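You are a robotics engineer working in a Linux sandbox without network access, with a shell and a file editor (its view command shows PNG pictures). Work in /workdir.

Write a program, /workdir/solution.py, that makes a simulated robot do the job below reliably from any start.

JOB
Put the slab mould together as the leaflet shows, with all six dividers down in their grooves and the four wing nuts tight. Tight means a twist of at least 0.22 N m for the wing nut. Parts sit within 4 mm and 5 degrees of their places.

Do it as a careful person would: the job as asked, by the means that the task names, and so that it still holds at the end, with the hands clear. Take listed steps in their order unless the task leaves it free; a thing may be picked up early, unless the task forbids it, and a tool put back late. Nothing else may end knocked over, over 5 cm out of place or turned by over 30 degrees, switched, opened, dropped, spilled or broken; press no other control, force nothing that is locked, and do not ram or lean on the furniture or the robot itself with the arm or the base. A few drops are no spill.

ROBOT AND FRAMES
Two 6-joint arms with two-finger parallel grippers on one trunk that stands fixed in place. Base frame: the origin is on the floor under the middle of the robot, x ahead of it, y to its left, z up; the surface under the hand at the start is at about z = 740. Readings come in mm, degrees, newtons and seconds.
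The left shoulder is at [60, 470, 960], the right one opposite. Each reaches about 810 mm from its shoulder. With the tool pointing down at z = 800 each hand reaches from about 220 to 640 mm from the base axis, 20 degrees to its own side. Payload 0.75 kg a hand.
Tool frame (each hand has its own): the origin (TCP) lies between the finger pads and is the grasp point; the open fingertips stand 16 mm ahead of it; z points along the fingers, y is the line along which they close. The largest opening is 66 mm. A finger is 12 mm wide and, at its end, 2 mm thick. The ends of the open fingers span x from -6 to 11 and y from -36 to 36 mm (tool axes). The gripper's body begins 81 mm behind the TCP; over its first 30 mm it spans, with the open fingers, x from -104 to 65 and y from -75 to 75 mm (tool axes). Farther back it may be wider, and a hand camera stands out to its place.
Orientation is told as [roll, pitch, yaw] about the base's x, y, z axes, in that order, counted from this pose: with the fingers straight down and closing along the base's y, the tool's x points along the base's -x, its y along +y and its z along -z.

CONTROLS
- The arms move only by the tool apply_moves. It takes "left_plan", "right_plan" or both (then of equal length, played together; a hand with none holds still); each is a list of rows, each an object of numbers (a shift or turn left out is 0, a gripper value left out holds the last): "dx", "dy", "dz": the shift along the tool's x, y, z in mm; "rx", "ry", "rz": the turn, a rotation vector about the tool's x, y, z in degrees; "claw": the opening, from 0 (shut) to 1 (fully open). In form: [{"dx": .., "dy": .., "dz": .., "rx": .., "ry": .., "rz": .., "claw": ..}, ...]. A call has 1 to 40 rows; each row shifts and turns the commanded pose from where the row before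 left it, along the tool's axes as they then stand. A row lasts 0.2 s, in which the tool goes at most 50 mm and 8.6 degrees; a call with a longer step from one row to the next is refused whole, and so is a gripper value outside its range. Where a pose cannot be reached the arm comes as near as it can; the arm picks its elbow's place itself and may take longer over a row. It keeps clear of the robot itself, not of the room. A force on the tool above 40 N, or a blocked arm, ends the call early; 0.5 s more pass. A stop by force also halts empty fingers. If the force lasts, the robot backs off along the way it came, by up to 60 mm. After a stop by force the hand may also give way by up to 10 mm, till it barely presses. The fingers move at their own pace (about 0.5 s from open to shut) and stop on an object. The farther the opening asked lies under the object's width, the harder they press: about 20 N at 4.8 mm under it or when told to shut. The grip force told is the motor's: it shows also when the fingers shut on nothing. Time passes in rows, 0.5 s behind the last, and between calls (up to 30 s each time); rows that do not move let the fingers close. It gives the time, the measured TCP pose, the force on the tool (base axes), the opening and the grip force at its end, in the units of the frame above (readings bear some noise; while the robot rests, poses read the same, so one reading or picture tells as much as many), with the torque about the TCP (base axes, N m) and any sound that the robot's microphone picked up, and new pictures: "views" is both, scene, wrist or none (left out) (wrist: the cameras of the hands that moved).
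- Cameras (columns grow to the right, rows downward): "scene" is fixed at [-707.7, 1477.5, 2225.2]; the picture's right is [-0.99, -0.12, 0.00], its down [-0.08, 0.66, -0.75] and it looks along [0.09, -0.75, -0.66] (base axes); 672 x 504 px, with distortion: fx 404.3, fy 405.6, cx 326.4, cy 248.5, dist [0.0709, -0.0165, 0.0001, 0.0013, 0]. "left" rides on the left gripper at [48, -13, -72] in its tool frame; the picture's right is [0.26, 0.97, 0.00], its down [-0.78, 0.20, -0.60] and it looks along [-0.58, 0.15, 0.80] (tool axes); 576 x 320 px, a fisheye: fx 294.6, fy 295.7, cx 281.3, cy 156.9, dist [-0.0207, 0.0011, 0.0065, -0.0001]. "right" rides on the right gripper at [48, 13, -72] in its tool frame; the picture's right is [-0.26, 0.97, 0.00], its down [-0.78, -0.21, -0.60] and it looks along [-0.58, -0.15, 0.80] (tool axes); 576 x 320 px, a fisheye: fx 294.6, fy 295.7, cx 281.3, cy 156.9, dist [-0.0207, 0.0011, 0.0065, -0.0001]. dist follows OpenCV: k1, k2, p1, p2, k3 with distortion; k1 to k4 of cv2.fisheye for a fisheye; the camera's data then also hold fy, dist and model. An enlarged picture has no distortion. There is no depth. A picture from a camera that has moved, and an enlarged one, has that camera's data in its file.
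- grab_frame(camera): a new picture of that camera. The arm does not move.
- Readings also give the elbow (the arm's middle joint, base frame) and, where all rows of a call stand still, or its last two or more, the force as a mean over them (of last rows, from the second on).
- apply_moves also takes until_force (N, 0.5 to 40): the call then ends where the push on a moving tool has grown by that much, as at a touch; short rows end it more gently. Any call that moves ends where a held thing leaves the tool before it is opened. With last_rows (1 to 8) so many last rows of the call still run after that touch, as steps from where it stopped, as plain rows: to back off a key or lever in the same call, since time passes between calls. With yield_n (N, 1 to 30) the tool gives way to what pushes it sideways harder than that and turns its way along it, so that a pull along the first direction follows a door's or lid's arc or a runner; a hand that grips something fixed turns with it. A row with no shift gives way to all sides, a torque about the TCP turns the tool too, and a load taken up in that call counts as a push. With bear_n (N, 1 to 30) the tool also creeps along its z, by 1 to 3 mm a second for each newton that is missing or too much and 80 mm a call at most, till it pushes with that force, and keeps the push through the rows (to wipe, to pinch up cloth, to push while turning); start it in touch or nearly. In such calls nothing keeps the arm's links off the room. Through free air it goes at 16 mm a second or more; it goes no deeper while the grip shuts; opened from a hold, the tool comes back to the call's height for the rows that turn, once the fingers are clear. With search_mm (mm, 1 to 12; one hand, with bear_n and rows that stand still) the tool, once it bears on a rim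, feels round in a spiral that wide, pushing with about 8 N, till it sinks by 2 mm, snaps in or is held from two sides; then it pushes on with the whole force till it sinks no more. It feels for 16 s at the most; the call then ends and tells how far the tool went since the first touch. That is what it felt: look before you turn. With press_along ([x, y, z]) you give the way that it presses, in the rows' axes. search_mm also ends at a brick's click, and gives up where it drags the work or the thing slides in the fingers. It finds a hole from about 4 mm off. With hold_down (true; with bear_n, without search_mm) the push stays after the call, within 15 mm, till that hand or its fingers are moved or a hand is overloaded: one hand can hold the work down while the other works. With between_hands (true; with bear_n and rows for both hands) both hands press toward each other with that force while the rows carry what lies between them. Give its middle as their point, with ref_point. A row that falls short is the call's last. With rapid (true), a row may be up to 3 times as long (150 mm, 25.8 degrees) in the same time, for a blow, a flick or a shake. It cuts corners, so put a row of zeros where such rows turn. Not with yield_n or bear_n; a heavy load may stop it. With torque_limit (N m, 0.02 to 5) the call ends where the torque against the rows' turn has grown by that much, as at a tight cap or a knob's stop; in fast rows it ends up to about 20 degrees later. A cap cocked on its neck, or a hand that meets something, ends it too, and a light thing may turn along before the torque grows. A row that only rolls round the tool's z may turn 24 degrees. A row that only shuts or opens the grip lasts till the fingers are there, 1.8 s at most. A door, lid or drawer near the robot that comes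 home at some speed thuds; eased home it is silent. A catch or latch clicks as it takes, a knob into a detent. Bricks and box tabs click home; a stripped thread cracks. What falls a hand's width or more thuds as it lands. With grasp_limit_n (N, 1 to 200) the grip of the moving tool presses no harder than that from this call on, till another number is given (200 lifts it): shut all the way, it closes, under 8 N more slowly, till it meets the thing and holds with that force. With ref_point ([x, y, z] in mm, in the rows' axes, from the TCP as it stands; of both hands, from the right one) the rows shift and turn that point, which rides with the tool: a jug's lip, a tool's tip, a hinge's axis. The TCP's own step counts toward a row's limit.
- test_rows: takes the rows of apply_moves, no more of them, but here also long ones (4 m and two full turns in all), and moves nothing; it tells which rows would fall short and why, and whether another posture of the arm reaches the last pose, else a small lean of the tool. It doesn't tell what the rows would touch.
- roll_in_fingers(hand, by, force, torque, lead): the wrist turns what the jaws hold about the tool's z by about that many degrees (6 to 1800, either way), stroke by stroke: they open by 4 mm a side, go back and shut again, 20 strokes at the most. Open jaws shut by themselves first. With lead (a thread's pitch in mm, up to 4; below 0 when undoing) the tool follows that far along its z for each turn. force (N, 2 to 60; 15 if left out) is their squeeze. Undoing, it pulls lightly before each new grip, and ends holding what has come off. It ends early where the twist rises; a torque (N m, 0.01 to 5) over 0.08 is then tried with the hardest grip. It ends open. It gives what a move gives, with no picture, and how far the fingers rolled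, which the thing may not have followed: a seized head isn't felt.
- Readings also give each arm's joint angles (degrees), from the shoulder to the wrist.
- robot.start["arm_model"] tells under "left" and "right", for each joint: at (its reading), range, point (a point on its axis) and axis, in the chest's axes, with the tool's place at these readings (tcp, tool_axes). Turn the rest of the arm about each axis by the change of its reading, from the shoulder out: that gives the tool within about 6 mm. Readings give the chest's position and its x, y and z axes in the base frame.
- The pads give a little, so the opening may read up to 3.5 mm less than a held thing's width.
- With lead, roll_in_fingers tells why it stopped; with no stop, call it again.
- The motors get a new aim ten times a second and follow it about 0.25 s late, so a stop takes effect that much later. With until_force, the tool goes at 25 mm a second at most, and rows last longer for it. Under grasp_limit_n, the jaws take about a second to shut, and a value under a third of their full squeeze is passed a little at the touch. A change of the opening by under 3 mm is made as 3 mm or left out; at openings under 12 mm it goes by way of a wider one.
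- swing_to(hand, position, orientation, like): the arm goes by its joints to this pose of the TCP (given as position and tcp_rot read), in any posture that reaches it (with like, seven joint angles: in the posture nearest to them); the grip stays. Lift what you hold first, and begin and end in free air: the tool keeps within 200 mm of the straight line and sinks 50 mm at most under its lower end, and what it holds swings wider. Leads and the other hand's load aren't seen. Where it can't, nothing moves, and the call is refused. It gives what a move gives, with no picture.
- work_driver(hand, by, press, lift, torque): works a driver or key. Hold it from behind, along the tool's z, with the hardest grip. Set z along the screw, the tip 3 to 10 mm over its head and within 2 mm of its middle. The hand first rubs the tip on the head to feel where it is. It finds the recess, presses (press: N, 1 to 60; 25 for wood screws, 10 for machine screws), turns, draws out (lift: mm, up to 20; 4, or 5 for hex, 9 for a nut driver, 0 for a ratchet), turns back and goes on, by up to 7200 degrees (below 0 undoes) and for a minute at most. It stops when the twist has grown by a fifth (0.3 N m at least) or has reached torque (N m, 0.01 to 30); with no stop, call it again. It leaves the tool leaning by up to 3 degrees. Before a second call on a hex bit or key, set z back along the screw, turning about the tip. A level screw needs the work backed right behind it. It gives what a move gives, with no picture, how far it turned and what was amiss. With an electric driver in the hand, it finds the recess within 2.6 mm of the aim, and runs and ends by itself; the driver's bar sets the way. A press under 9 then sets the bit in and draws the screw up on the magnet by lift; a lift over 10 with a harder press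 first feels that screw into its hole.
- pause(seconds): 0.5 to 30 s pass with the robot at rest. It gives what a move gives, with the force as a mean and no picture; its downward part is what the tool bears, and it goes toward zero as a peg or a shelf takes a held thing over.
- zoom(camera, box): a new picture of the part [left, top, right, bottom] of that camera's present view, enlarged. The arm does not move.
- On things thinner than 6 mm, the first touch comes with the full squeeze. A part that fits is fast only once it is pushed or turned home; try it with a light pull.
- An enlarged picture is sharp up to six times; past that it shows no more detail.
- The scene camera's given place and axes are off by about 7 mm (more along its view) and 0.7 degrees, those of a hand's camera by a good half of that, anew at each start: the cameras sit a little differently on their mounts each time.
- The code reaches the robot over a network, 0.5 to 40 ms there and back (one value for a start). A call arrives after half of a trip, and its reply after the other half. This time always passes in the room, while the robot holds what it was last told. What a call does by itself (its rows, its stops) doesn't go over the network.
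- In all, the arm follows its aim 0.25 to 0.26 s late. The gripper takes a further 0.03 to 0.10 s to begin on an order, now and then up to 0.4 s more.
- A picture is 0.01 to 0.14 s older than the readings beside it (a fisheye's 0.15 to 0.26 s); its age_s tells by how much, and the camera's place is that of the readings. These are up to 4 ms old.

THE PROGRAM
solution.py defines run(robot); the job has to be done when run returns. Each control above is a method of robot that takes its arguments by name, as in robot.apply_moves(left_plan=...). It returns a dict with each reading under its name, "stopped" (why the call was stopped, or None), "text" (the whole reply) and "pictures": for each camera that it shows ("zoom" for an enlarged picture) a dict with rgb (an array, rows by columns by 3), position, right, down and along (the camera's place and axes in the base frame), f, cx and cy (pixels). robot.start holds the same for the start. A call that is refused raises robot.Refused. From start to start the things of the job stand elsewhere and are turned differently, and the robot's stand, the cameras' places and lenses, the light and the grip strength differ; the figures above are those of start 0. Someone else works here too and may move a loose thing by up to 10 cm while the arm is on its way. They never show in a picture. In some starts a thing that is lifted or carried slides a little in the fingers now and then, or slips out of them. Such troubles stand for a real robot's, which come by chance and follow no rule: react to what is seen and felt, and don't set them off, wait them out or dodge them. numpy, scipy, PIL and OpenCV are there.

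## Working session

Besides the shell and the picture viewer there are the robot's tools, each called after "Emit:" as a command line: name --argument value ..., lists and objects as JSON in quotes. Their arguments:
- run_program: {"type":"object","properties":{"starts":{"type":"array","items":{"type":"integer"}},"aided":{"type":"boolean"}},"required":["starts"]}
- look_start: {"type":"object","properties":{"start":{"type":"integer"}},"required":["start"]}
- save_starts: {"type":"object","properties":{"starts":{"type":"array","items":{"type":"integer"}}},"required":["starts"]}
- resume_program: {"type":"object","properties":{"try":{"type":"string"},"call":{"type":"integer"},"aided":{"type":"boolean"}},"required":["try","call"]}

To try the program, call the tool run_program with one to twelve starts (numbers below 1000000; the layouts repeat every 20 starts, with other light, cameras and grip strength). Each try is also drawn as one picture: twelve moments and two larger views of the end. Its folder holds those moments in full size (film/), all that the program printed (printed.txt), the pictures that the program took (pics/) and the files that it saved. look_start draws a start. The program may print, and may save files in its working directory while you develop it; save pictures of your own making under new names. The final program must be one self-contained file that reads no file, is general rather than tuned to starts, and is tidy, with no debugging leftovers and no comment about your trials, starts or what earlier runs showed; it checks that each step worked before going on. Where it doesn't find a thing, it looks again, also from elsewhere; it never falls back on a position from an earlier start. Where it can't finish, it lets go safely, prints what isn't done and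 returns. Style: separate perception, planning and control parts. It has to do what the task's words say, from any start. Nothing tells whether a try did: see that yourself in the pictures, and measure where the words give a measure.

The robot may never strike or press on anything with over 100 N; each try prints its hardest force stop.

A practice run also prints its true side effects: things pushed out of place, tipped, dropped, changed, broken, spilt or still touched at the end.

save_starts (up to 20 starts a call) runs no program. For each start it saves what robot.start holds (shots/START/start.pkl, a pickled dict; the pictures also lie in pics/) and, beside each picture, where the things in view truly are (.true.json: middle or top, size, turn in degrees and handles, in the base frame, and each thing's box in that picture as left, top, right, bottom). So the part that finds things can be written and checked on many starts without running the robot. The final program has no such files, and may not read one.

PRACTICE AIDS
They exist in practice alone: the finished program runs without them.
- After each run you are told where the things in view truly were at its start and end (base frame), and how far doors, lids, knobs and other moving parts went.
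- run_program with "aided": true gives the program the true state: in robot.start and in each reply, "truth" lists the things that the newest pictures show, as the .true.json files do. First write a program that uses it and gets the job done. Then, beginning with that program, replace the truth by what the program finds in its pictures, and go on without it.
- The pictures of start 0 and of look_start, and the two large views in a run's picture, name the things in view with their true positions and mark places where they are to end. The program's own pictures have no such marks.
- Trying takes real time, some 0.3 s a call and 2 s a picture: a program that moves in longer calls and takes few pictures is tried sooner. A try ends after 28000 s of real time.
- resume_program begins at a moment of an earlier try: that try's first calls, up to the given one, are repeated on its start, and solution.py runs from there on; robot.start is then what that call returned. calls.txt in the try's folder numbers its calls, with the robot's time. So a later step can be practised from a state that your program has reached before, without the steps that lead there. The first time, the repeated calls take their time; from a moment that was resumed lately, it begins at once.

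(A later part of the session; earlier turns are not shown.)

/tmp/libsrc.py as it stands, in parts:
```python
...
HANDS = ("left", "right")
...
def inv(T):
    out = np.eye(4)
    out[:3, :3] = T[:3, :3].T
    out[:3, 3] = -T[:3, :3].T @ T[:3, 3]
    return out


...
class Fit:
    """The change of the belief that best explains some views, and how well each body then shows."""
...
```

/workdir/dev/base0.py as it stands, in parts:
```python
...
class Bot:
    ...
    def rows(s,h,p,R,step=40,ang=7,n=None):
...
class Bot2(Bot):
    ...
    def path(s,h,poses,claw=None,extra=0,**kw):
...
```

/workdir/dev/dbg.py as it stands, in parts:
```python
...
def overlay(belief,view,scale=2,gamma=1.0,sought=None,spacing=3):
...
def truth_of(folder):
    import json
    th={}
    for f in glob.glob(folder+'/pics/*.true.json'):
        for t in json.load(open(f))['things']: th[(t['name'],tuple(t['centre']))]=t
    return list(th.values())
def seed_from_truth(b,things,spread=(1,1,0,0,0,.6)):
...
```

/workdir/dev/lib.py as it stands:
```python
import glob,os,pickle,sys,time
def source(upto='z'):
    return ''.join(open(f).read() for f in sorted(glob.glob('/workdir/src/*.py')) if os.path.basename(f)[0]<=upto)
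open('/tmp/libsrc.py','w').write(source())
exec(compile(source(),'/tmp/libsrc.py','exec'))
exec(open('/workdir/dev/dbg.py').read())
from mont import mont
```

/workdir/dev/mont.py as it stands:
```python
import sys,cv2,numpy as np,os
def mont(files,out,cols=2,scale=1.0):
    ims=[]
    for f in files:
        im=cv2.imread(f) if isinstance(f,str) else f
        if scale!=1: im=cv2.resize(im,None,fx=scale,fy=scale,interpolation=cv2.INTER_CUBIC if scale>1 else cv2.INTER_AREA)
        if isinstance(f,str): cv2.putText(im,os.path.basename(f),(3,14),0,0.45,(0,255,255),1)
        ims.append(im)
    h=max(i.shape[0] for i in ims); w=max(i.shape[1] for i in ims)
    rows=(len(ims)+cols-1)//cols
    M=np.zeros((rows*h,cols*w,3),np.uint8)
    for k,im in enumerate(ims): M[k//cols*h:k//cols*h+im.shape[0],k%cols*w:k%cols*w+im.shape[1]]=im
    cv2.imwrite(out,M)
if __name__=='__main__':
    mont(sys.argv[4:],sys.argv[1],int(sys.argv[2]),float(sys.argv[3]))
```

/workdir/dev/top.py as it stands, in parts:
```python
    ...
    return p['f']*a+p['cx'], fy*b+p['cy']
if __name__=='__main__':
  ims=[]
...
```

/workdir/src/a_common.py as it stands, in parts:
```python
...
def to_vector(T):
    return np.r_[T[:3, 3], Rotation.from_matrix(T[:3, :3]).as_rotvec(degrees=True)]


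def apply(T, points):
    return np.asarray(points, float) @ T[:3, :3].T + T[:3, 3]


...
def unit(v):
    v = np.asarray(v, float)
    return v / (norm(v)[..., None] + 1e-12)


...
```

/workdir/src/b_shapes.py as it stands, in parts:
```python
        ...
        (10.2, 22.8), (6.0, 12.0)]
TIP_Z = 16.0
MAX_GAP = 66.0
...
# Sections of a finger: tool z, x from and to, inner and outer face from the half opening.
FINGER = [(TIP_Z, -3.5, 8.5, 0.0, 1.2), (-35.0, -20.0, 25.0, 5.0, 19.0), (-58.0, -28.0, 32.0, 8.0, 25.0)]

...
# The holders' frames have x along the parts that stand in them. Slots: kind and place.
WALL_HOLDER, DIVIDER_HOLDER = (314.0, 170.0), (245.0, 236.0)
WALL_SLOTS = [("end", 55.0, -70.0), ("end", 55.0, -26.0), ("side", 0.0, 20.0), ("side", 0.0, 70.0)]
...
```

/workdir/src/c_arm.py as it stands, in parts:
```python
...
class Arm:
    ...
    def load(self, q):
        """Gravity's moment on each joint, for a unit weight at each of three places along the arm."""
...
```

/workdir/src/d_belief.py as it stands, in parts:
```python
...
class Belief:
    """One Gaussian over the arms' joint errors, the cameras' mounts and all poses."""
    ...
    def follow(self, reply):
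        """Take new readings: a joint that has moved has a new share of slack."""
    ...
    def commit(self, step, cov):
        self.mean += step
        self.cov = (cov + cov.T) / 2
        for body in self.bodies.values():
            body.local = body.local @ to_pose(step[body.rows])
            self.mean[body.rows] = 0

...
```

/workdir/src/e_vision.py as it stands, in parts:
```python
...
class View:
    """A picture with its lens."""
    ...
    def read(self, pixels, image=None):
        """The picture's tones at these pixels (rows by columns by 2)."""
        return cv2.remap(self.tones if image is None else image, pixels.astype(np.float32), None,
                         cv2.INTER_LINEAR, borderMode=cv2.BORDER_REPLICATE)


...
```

View /tmp/m.png

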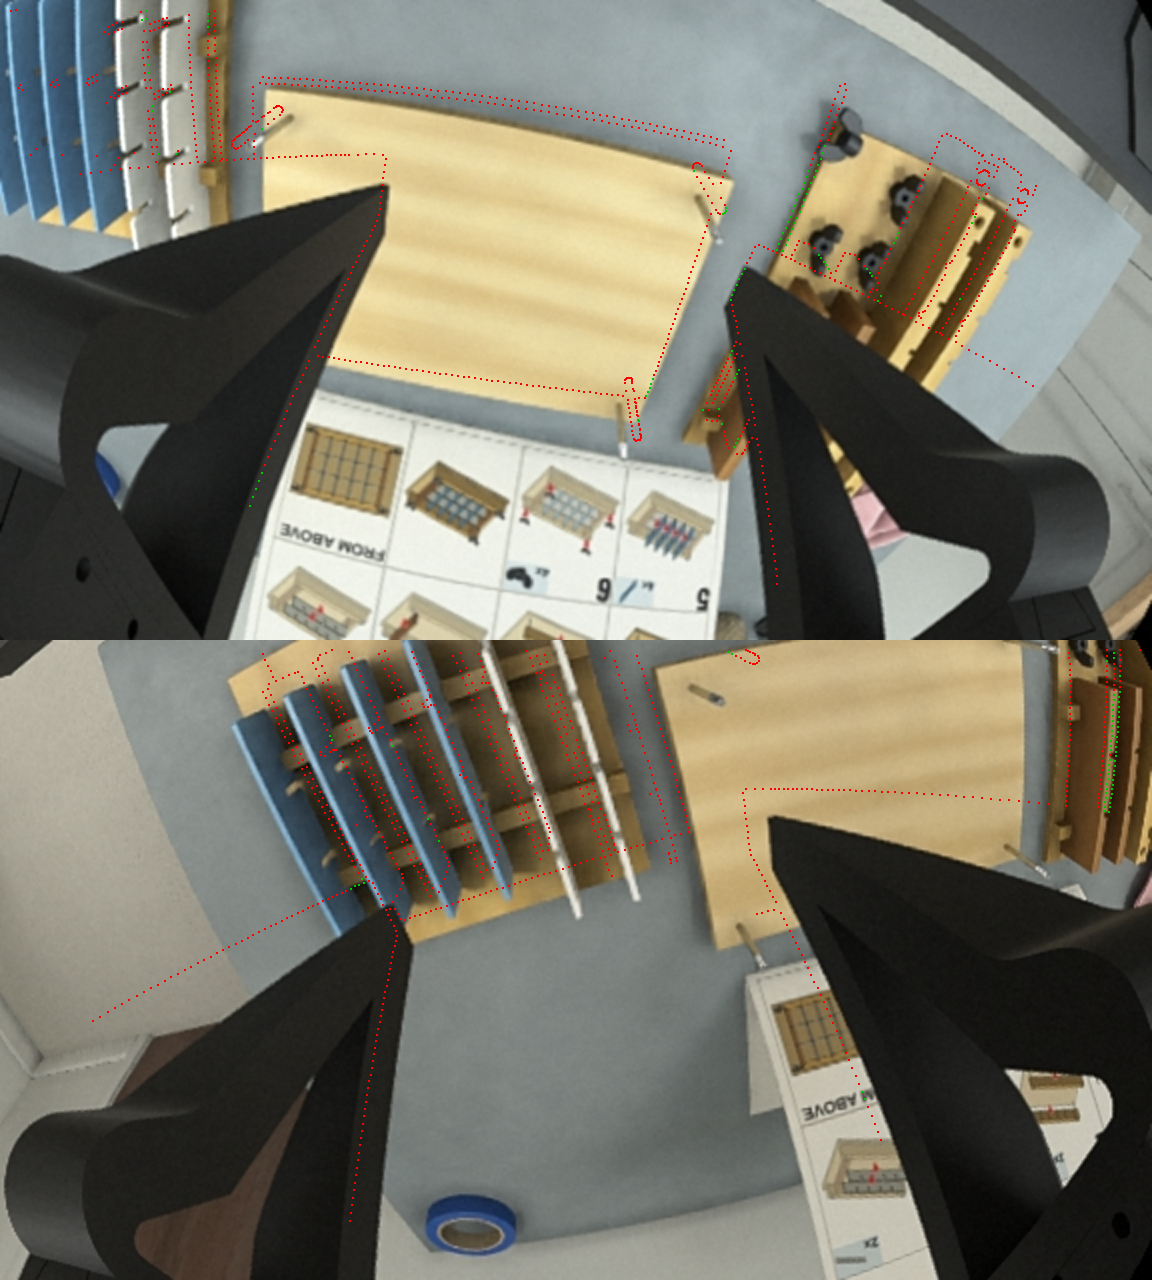

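```bash
cd /workdir; cat > /tmp/a.py <<'EOF'
import sys; sys.path.insert(0,'/workdir/dev')
from lib import *
from scipy.optimize import least_squares
st=pickle.load(open('/workdir/shots/0/start.pkl','rb'))
b=Belief(st)
M=b.bodies['left camera'].local.copy(); M[1,3]-=1.12
def pr(P):
    p=apply(inv(M),P); return p[:2]/p[2]*413.2+[272.3,281.7]
L={'in-x':[(1,33,(412,400)),(1,10.05,(317,400)),(-1,33,(56,400)),(-1,10.05,(186,400))],
'in+x':[(1,33,(576,398)),(1,10.05,(412,358)),(-1,33,(0,274)),(-1,10.05,(184,323))],
'out+x':[(1,33,(570,342)),(1,10.05,(530,370)),(-1,33,(0,209)),(-1,10.05,(60,271))]}
tip={'in-x':(-7.34,0,17.6),'in+x':(2.33,0,17.7),'out+x':(2.33,1.3,17.7)}
for k,obs in L.items():
    def res(x):
        r=[]
        for s,g,p in obs:
            t=tip[k]; a=pr([t[0],s*(t[1]+g),t[2]]); c=pr([x[0],s*(x[1]+g),-25.3]); d=unit(c-a); e=np.array(p)-a; r.append(d[0]*e[1]-d[1]*e[0])
        return r
    o=least_squares(res,[0,5]); print(k,o.x,o.x-tip[k][:2],o.fun)
EOF
python3 /tmp/a.py
```

```text
in-x [-22.46   3.91] [-15.12   3.91] [-0.21 -0.63 -0.76  0.28]
in+x [10.54  4.86] [8.21 4.86] [-2.18  3.43  0.45  0.63]
out+x [11.92 19.57] [ 9.59 18.27] [-0.82 -0.52 -2.35  0.35]
```

```bash
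cd /workdir; python3 - <<'EOF'
s=open('src/b_shapes.py').read()
s=s.replace("FINGER = [(TIP_Z, -3.5, 8.5, 0.0, 1.2), (-35.0, -20.0, 25.0, 5.0, 19.0), (-58.0, -28.0, 32.0, 8.0, 25.0)]","FINGER = [(TIP_Z, -4.85, 4.85, 0.0, 1.3), (-27.0, -19.97, 13.9, 4.2, 19.6), (-58.0, -31.0, 30.0, 6.5, 26.0)]")
s=s.replace("(314.0, 170.0)","(310.0, 190.0)")
open('src/b_shapes.py','w').write(s)
EOF
cat > /tmp/a.py <<'EOF'
import sys; sys.path.insert(0,'/workdir/dev')
from lib import *
ims=[];D={h:[] for h in HANDS}
for s in list(range(22))+[32,38]:
    st=pickle.load(open(f'/workdir/shots/{s}/start.pkl','rb'))
    b=Belief(st)
    for h in HANDS:
        v=View(st['pictures'][h],h); M=b.bodies[h+' camera'].local.copy()
        t=time.time(); f=Fit(b,[v],[h+' finger+',h+' finger-']); f.commit()
        M2=b.bodies[h+' camera'].local; d=np.r_[M2[:3,3]-M[:3,3],M[:3,:3]@to_vector(inv(M)@M2)[3:]]; D[h].append(d)
        print(s,h,d,[(k[-7:],n,round(m,2)) for k,(n,m) in f.seen.items()],round(time.time()-t,2),v.level)
        if s in (0,12): ims.append(overlay(b,v,1.3))
for h in HANDS: print(h,np.median(D[h],0),np.std(D[h],0))
mont(ims,'/tmp/m.png',2)
EOF
python3 /tmp/a.py | sed 's/np.str_//g' | tail -22
```

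```text
14 left [-2.67 -0.6   8.08  0.04 -0.64  0.08] [('finger+', 44, 0.8), ('finger-', 53, 0.98)] 0.03 206.0
14 right [ 4.24  3.41 -5.19  0.16 -0.03 -0.24] [('finger+', 42, 1.0), ('finger-', 43, 0.95)] 0.03 211.0
15 left [-3.65 -1.28 -5.26  0.07 -0.48 -0.22] [('finger+', 43, 0.91), ('finger-', 43, 1.0)] 0.03 195.0
15 right [-2.71 -2.16 -0.56  0.13 -0.52  0.01] [('finger+', 46, 1.0), ('finger-', 43, 0.98)] 0.03 164.0
16 left [-2.27  1.48 -9.15 -0.11 -0.55 -0.37] [('finger+', 43, 0.77), ('finger-', 42, 1.0)] 0.03 206.0
16 right [ 0.52  2.6  -4.69 -0.19 -0.32  0.03] [('finger+', 42, 1.0), ('finger-', 43, 1.0)] 0.03 159.0
17 left [-6.07 -2.45 -2.24 -0.08 -0.28 -0.17] [('finger+', 43, 0.67), ('finger-', 46, 1.0)] 0.04 172.0
17 right [-1.48 -0.89 -1.41 -0.04 -0.25  0.17] [('finger+', 45, 1.0), ('finger-', 43, 1.0)] 0.03 174.0
18 left [-6.89  0.71  1.24 -0.01 -0.42 -0.15] [('finger+', 43, 0.79), ('finger-', 49, 1.0)] 0.03 209.0
18 right [ 2.23  0.91 -2.92 -0.17 -0.1   0.24] [('finger+', 44, 1.0), ('finger-', 43, 0.98)] 0.03 186.0
19 left [-6.45  1.5   2.58 -0.17 -0.12  0.15] [('finger+', 43, 0.63), ('finger-', 49, 1.0)] 0.03 198.0
19 right [ 0.77  2.02 -4.19  0.03 -0.26  0.29] [('finger+', 42, 0.95), ('finger-', 43, 1.0)] 0.03 191.0
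20 left [-5.68  2.21  2.32 -0.22 -0.22 -0.13] [('finger+', 43, 0.74), ('finger-', 49, 1.0)] 0.03 242.0
20 right [-5.02  2.12  3.13  0.04 -0.25 -0.11] [('finger+', 51, 1.0), ('finger-', 43, 0.95)] 0.03 161.0
21 left [-5.99 -3.08  5.77  0.19 -0.29 -0.38] [('finger+', 43, 0.63), ('finger-', 54, 1.0)] 0.03 189.0
21 right [ 0.59  0.08 -2.43  0.08 -0.   -0.14] [('finger+', 44, 1.0), ('finger-', 43, 0.98)] 0.03 140.0
32 left [-6.59  1.3   4.69 -0.03 -0.19  0.04] [('finger+', 45, 0.58), ('finger-', 53, 0.98)] 0.03 180.0
32 right [-5.27  2.77  8.06 -0.23 -0.16  0.  ] [('finger+', 55, 1.0), ('finger-', 43, 1.0)] 0.03 134.0
38 left [-4.23  1.41  2.49 -0.21 -0.24 -0.22] [('finger+', 43, 0.81), ('finger-', 49, 0.98)] 0.03 150.0
38 right [ 0.8   1.54 -1.56 -0.02 -0.07 -0.1 ] [('finger+', 44, 1.0), ('finger-', 43, 0.98)] 0.03 153.0
left [-4.95  0.25  1.92 -0.13 -0.22 -0.14] [2.57 1.62 4.09 0.14 0.21 0.29]
right [-2.56  1.    1.61 -0.02 -0.24  0.02] [3.32 1.89 3.75 0.13 0.14 0.16]
```

View /tmp/m.png

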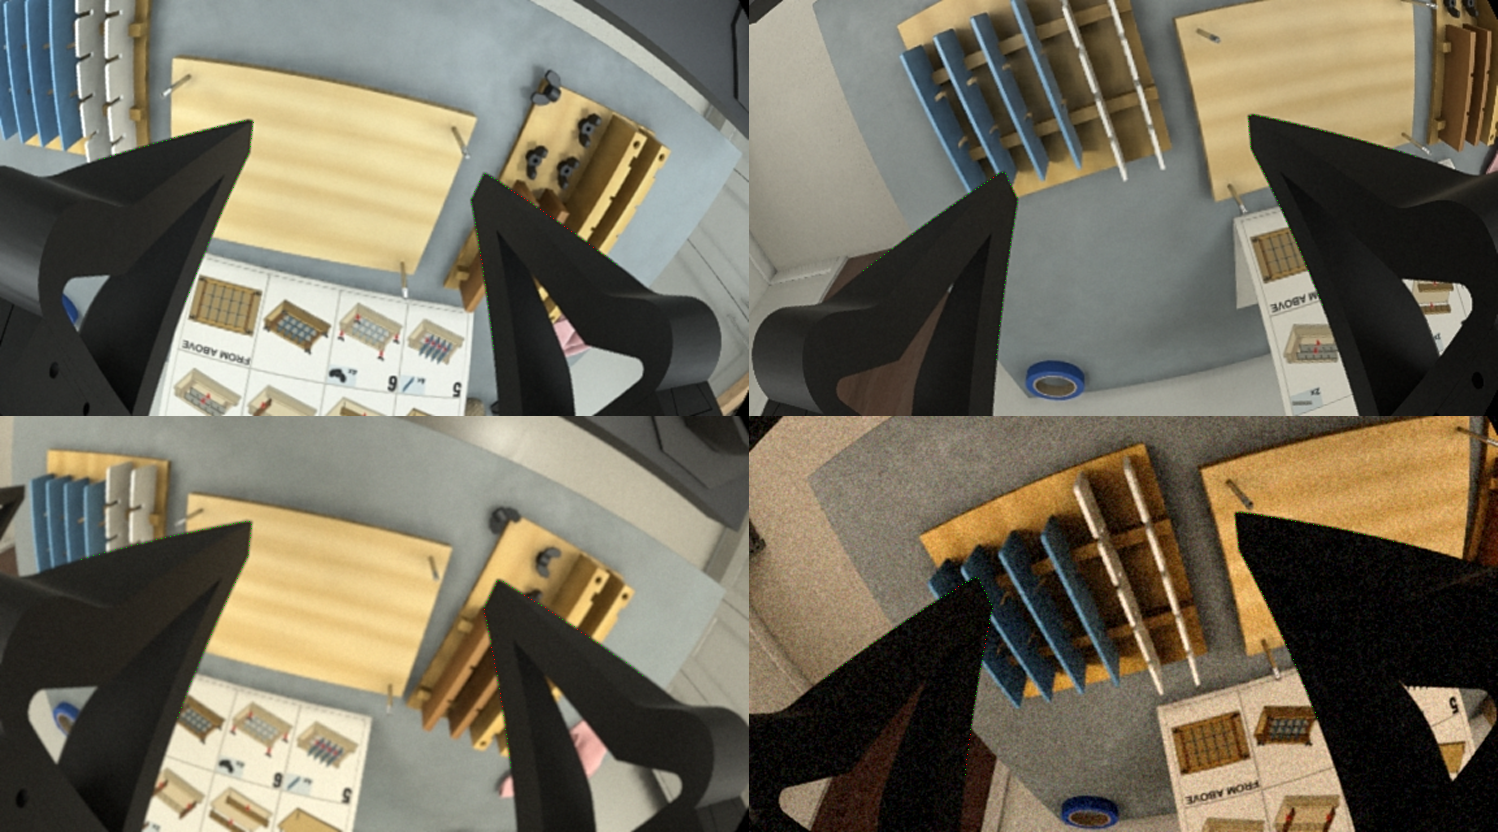

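```bash
cd /workdir; python3 - <<'EOF'
s=open('src/b_shapes.py').read()
s=s.replace("FINGER = [(TIP_Z, -4.85, 4.85, 0.0, 1.3), (-27.0, -19.97, 13.9, 4.2, 19.6), (-58.0, -31.0, 30.0, 6.5, 26.0)]","FINGER = [(TIP_Z, -1.9, 7.8, 0.0, 1.3), (-27.5, -17.0, 16.9, 4.2, 19.6), (-58.0, -28.0, 33.0, 6.5, 26.0)]").replace("TIP_Z = 16.0","TIP_Z = 15.5")
open('src/b_shapes.py','w').write(s)
EOF
cat > dev/cal1.py <<'EOF'
import sys; sys.path.insert(0,'/workdir/dev')
from lib import *
def replay(s,run='007',tags=('cal',),show=None,verbose=True):
    st=pickle.load(open(f'/workdir/shots/{s}/start.pkl','rb'))
    log=pickle.load(open(f'/workdir/runs/{run}_start{s}/log.pkl','rb'))
    if isinstance(log,tuple): log=log[0]
    b=Belief(st); seed_from_truth(b,truth_of(f'/workdir/shots/{s}'))
    for h in HANDS:
        v=View(st['pictures'][h],h); Fit(b,[v],[h+' finger+',h+' finger-']).commit()
        f=Fit(b,[v],tries=200); f.commit(); yield b,h,v,f,st
    for tag,l,r in log:
        if not r['pictures']: b.follow(l); continue
        for c,p in r['pictures'].items():
            if c!='zoom': h=c
            if tag not in tags: continue
            v=View(p,h); f=Fit(b,[v]); f.commit(); yield b,h,v,f,l
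if __name__=='__main__':
    ims=[]; t=time.time()
    for b,h,v,f,l in replay(int(sys.argv[1])):
        print(h,round(time.time()-t,2),int(v.level),'sur',round(f.surprise),'m',round(f.score/len(f.match),2),b.mean[b.rows[h]]); 
        ims.append(overlay(b,v,1.3)); t=time.time()
    mont(ims[:4]+ims[12:14]+ims[30:32],'/tmp/m.png',2)
EOF
python3 dev/cal1.py 0
```

```text
left 0.57 193 sur 19 m 0.59 [-0.48 -0.17  0.55  1.8  -1.4   2.9  -0.11  0.24  0.09 -0.02 -0.02 -0.01  0.02  0.11 -0.09  0.18]
right 0.37 152 sur 73 m 0.54 [-2.07 -0.52  0.66  5.19 -0.99 -3.44 -0.27  0.3   0.19 -0.03 -0.08 -0.02  0.03  0.32 -0.06 -0.22]
left 0.16 178 sur 21 m 0.55 [-0.83 -0.27  0.51  2.14 -1.08  2.53 -0.15  0.22 -0.06 -0.04 -0.14 -0.01  0.    0.11  0.09 -0.14]
left 0.1 162 sur 10 m 0.64 [-0.73 -0.24  0.38  2.09 -1.06  2.75 -0.11  0.23 -0.16  0.01  0.19  0.07 -0.12 -0.08 -0.06  0.33]
left 0.1 157 sur 9 m 0.56 [-0.79 -0.45  0.43  2.1  -1.19  2.63 -0.03  0.37 -0.23 -0.07 -0.18 -0.12  0.24  0.11 -0.13 -0.26]
left 0.14 167 sur 44 m 0.59 [-0.62 -0.31  0.3   1.7  -1.18  2.88 -0.14  0.5  -0.24 -0.01  0.11  0.02 -0.17 -0.14  0.14  0.12]
left 0.08 187 sur 8 m 0.57 [-0.69 -0.31  0.29  1.74 -1.26  2.8  -0.13  0.5   0.08  0.22 -0.28 -0.02 -0.01  0.14 -0.33 -0.27]
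left 0.14 162 sur 8 m 0.62 [-0.69 -0.4   0.29  1.72 -1.27  2.75 -0.08  0.51  0.17  0.24  0.13 -0.07 -0.05 -0.19  0.02  0.23]
left 0.16 203 sur 10 m 0.64 [-0.63 -0.31  0.22  1.71 -1.26  2.83 -0.1   0.54  0.17  0.33  0.11 -0.05  0.29  0.08 -0.11  0.12]
left 0.13 171 sur 10 m 0.47 [-0.62 -0.29  0.25  1.69 -1.28  2.82 -0.12  0.52  0.31  0.24  0.05 -0.03  0.05  0.01 -0.07  0.17]
left 0.12 160 sur 15 m 0.6 [-0.65 -0.46  0.29  1.74 -1.24  2.79 -0.    0.47  0.4   0.14 -0.26 -0.14  0.09  0.29 -0.08 -0.47]
left 0.09 182 sur 11 m 0.64 [-0.61 -0.41  0.34  1.71 -1.29  2.92 -0.07  0.49  0.32  0.33  0.09 -0.18  0.41  0.01 -0.24  0.02]
left 0.11 153 sur 1 m 0.57 [-0.62 -0.44  0.38  1.72 -1.29  2.92 -0.05  0.46  0.36  0.33 -0.06 -0.1   0.07  0.03 -0.02  0.01]
left 0.08 155 sur 6 m 0.65 [-0.62 -0.44  0.36  1.75 -1.24  2.93 -0.03  0.44  0.3   0.35 -0.01  0.14 -0.21  0.1   0.15  0.14]
left 0.14 164 sur 10 m 0.61 [-0.62 -0.42  0.31  1.75 -1.24  2.91 -0.05  0.48  0.38  0.34  0.01  0.06 -0.15 -0.01  0.15  0.17]
left 0.09 179 sur 4 m 0.52 [-0.63 -0.4   0.26  1.75 -1.26  2.9  -0.05  0.52  0.39  0.4  -0.05  0.03  0.15 -0.01 -0.2   0.02]
left 0.1 156 sur 3 m 0.57 [-0.63 -0.37  0.22  1.75 -1.24  2.91 -0.06  0.56  0.38  0.3   0.04  0.1  -0.08  0.05  0.16  0.06]
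left 0.11 160 sur 6 m 0.54 [-0.62 -0.38  0.23  1.75 -1.26  2.9  -0.06  0.56  0.41  0.21 -0.07 -0.05  0.02  0.09 -0.16 -0.16]
left 0.1 149 sur 5 m 0.48 [-0.61 -0.38  0.23  1.75 -1.25  2.92 -0.05  0.55  0.38  0.21  0.    0.09 -0.01  0.09  0.06  0.09]
left 0.09 144 sur 6 m 0.55 [-0.62 -0.34  0.24  1.77 -1.22  2.92 -0.07  0.52  0.35  0.09 -0.14  0.14 -0.35  0.24  0.43 -0.1 ]
left 0.11 184 sur 3 m 0.51 [-0.61 -0.39  0.24  1.77 -1.22  2.94 -0.02  0.51  0.34  0.11 -0.03  0.25 -0.2  -0.03  0.14  0.03]
left 0.1 166 sur 2 m 0.6 [-0.6  -0.4   0.25  1.77 -1.2   2.94 -0.01  0.49  0.32  0.12  0.   -0.05  0.02  0.15  0.09  0.04]
left 0.1 147 sur 2 m 0.63 [-0.59 -0.37  0.23  1.77 -1.19  2.94 -0.03  0.5   0.29  0.06  0.22  0.1   0.   -0.07  0.14  0.08]
left 0.09 150 sur 3 m 0.6 [-0.57 -0.36  0.2   1.75 -1.2   2.96 -0.03  0.53  0.4  -0.03  0.27 -0.02  0.06 -0.25 -0.22  0.35]
right 0.14 161 sur 62 m 0.5 [-1.81 -0.88  1.57  5.02 -1.92 -3.22 -0.37  0.56 -0.02  0.05  0.28  0.02  0.27 -0.22 -0.11  0.44]
right 0.16 154 sur 28 m 0.49 [-1.85 -0.84  1.43  5.16 -1.9  -3.44 -0.32  0.56 -0.3   0.2  -0.01  0.09 -0.01  0.17 -0.12 -0.38]
right 0.17 140 sur 28 m 0.66 [-1.84 -0.36  0.89  5.06 -1.55 -3.38 -0.48  0.72  0.11  0.04 -0.11  0.37 -0.58 -0.13  0.42 -0.37]
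right 0.1 135 sur 16 m 0.52 [-1.86 -0.36  0.89  5.11 -1.57 -3.47 -0.47  0.73 -0.11  0.03 -0.15  0.12 -0.21  0.22  0.17 -0.41]
right 0.13 149 sur 35 m 0.5 [-1.87 -0.41  0.93  5.13 -1.65 -3.57 -0.46  0.71 -0.03 -0.04 -0.04 -0.06  0.18  0.09 -0.28 -0.37]
right 0.09 164 sur 8 m 0.61 [-1.81 -0.34  0.75  5.08 -1.62 -3.46 -0.42  0.79 -0.1  -0.05  0.08  0.03  0.35  0.02 -0.23  0.26]
right 0.11 140 sur 24 m 0.54 [-1.8  -0.36  0.63  5.06 -1.65 -3.42 -0.38  0.83 -0.14 -0.98  0.15  0.06 -0.26 -0.11 -0.02  0.19]
right 0.15 153 sur 17 m 0.53 [-1.77 -0.3   0.35  5.01 -1.5  -3.39 -0.36  0.9  -0.11 -0.96  0.13  0.03 -0.39 -0.05  0.39  0.14]
right 0.1 144 sur 22 m 0.55 [-1.74  0.13  0.02  4.96 -1.33 -3.43 -0.44  0.81 -0.19 -0.46  0.23 -0.09  0.79 -0.12 -0.49  0.17]
right 0.11 188 sur 4 m 0.57 [-1.73  0.15 -0.    4.98 -1.36 -3.43 -0.47  0.87 -0.13 -0.51  0.09 -0.07  0.17  0.04 -0.1   0.3 ]
right 0.08 146 sur 4 m 0.52 [-1.73  0.14 -0.01  4.97 -1.36 -3.43 -0.46  0.88 -0.14 -0.49  0.09 -0.07  0.07 -0.07 -0.18  0.05]
right 0.19 180 sur 16 m 0.5 [-1.73  0.02  0.06  5.02 -1.52 -3.42 -0.47  1.02 -0.1  -0.68  0.05 -0.39  0.44  0.01 -0.4   0.3 ]
right 0.1 151 sur 3 m 0.64 [-1.72 -0.02  0.06  5.02 -1.51 -3.41 -0.44  1.01 -0.11 -0.7   0.04 -0.08  0.16  0.16 -0.09 -0.12]
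right 0.08 191 sur 5 m 0.67 [-1.7   0.07  0.01  5.06 -1.54 -3.4  -0.5   1.1   0.02 -0.84 -0.08 -0.17  0.42  0.33 -0.22 -0.15]
right 0.13 156 sur 13 m 0.6 [-1.71  0.13  0.02  5.08 -1.5  -3.43 -0.53  1.05 -0.04 -0.73 -0.13  0.2  -0.34  0.09  0.34 -0.45]
right 0.1 127 sur 5 m 0.59 [-1.69  0.07  0.04  5.07 -1.53 -3.38 -0.51  1.08 -0.06 -0.71  0.11  0.01 -0.08  0.02 -0.04  0.15]
right 0.13 138 sur 20 m 0.6 [-1.68  0.11 -0.11  5.06 -1.52 -3.34 -0.54  1.24  0.07 -0.72  0.02  0.19 -0.67 -0.36  0.3  -0.04]
right 0.13 161 sur 5 m 0.52 [-1.69  0.05 -0.18  5.07 -1.47 -3.36 -0.45  1.22  0.05 -0.67 -0.06  0.19  0.33  0.12 -0.1  -0.01]
right 0.15 156 sur 12 m 0.6 [-1.7   0.1  -0.28  5.1  -1.36 -3.39 -0.46  1.24  0.02 -0.12 -0.27  0.06 -0.6   0.42  0.62 -0.64]
right 0.09 180 sur 15 m 0.59 [-1.7   0.21 -0.46  5.11 -1.31 -3.46 -0.46  1.22  0.03 -0.21 -0.05 -0.1   0.19  0.16 -0.31 -0.16]
right 0.09 140 sur 4 m 0.52 [-1.7   0.24 -0.44  5.11 -1.29 -3.47 -0.46  1.14  0.04 -0.22 -0.    0.16 -0.35  0.02  0.09  0.04]
right 0.13 132 sur 23 m 0.52 [-1.71  0.14 -0.04  5.14 -1.33 -3.56 -0.41  0.76  0.02 -0.21  0.04 -0.14  0.21  0.09 -0.23 -0.21]
```

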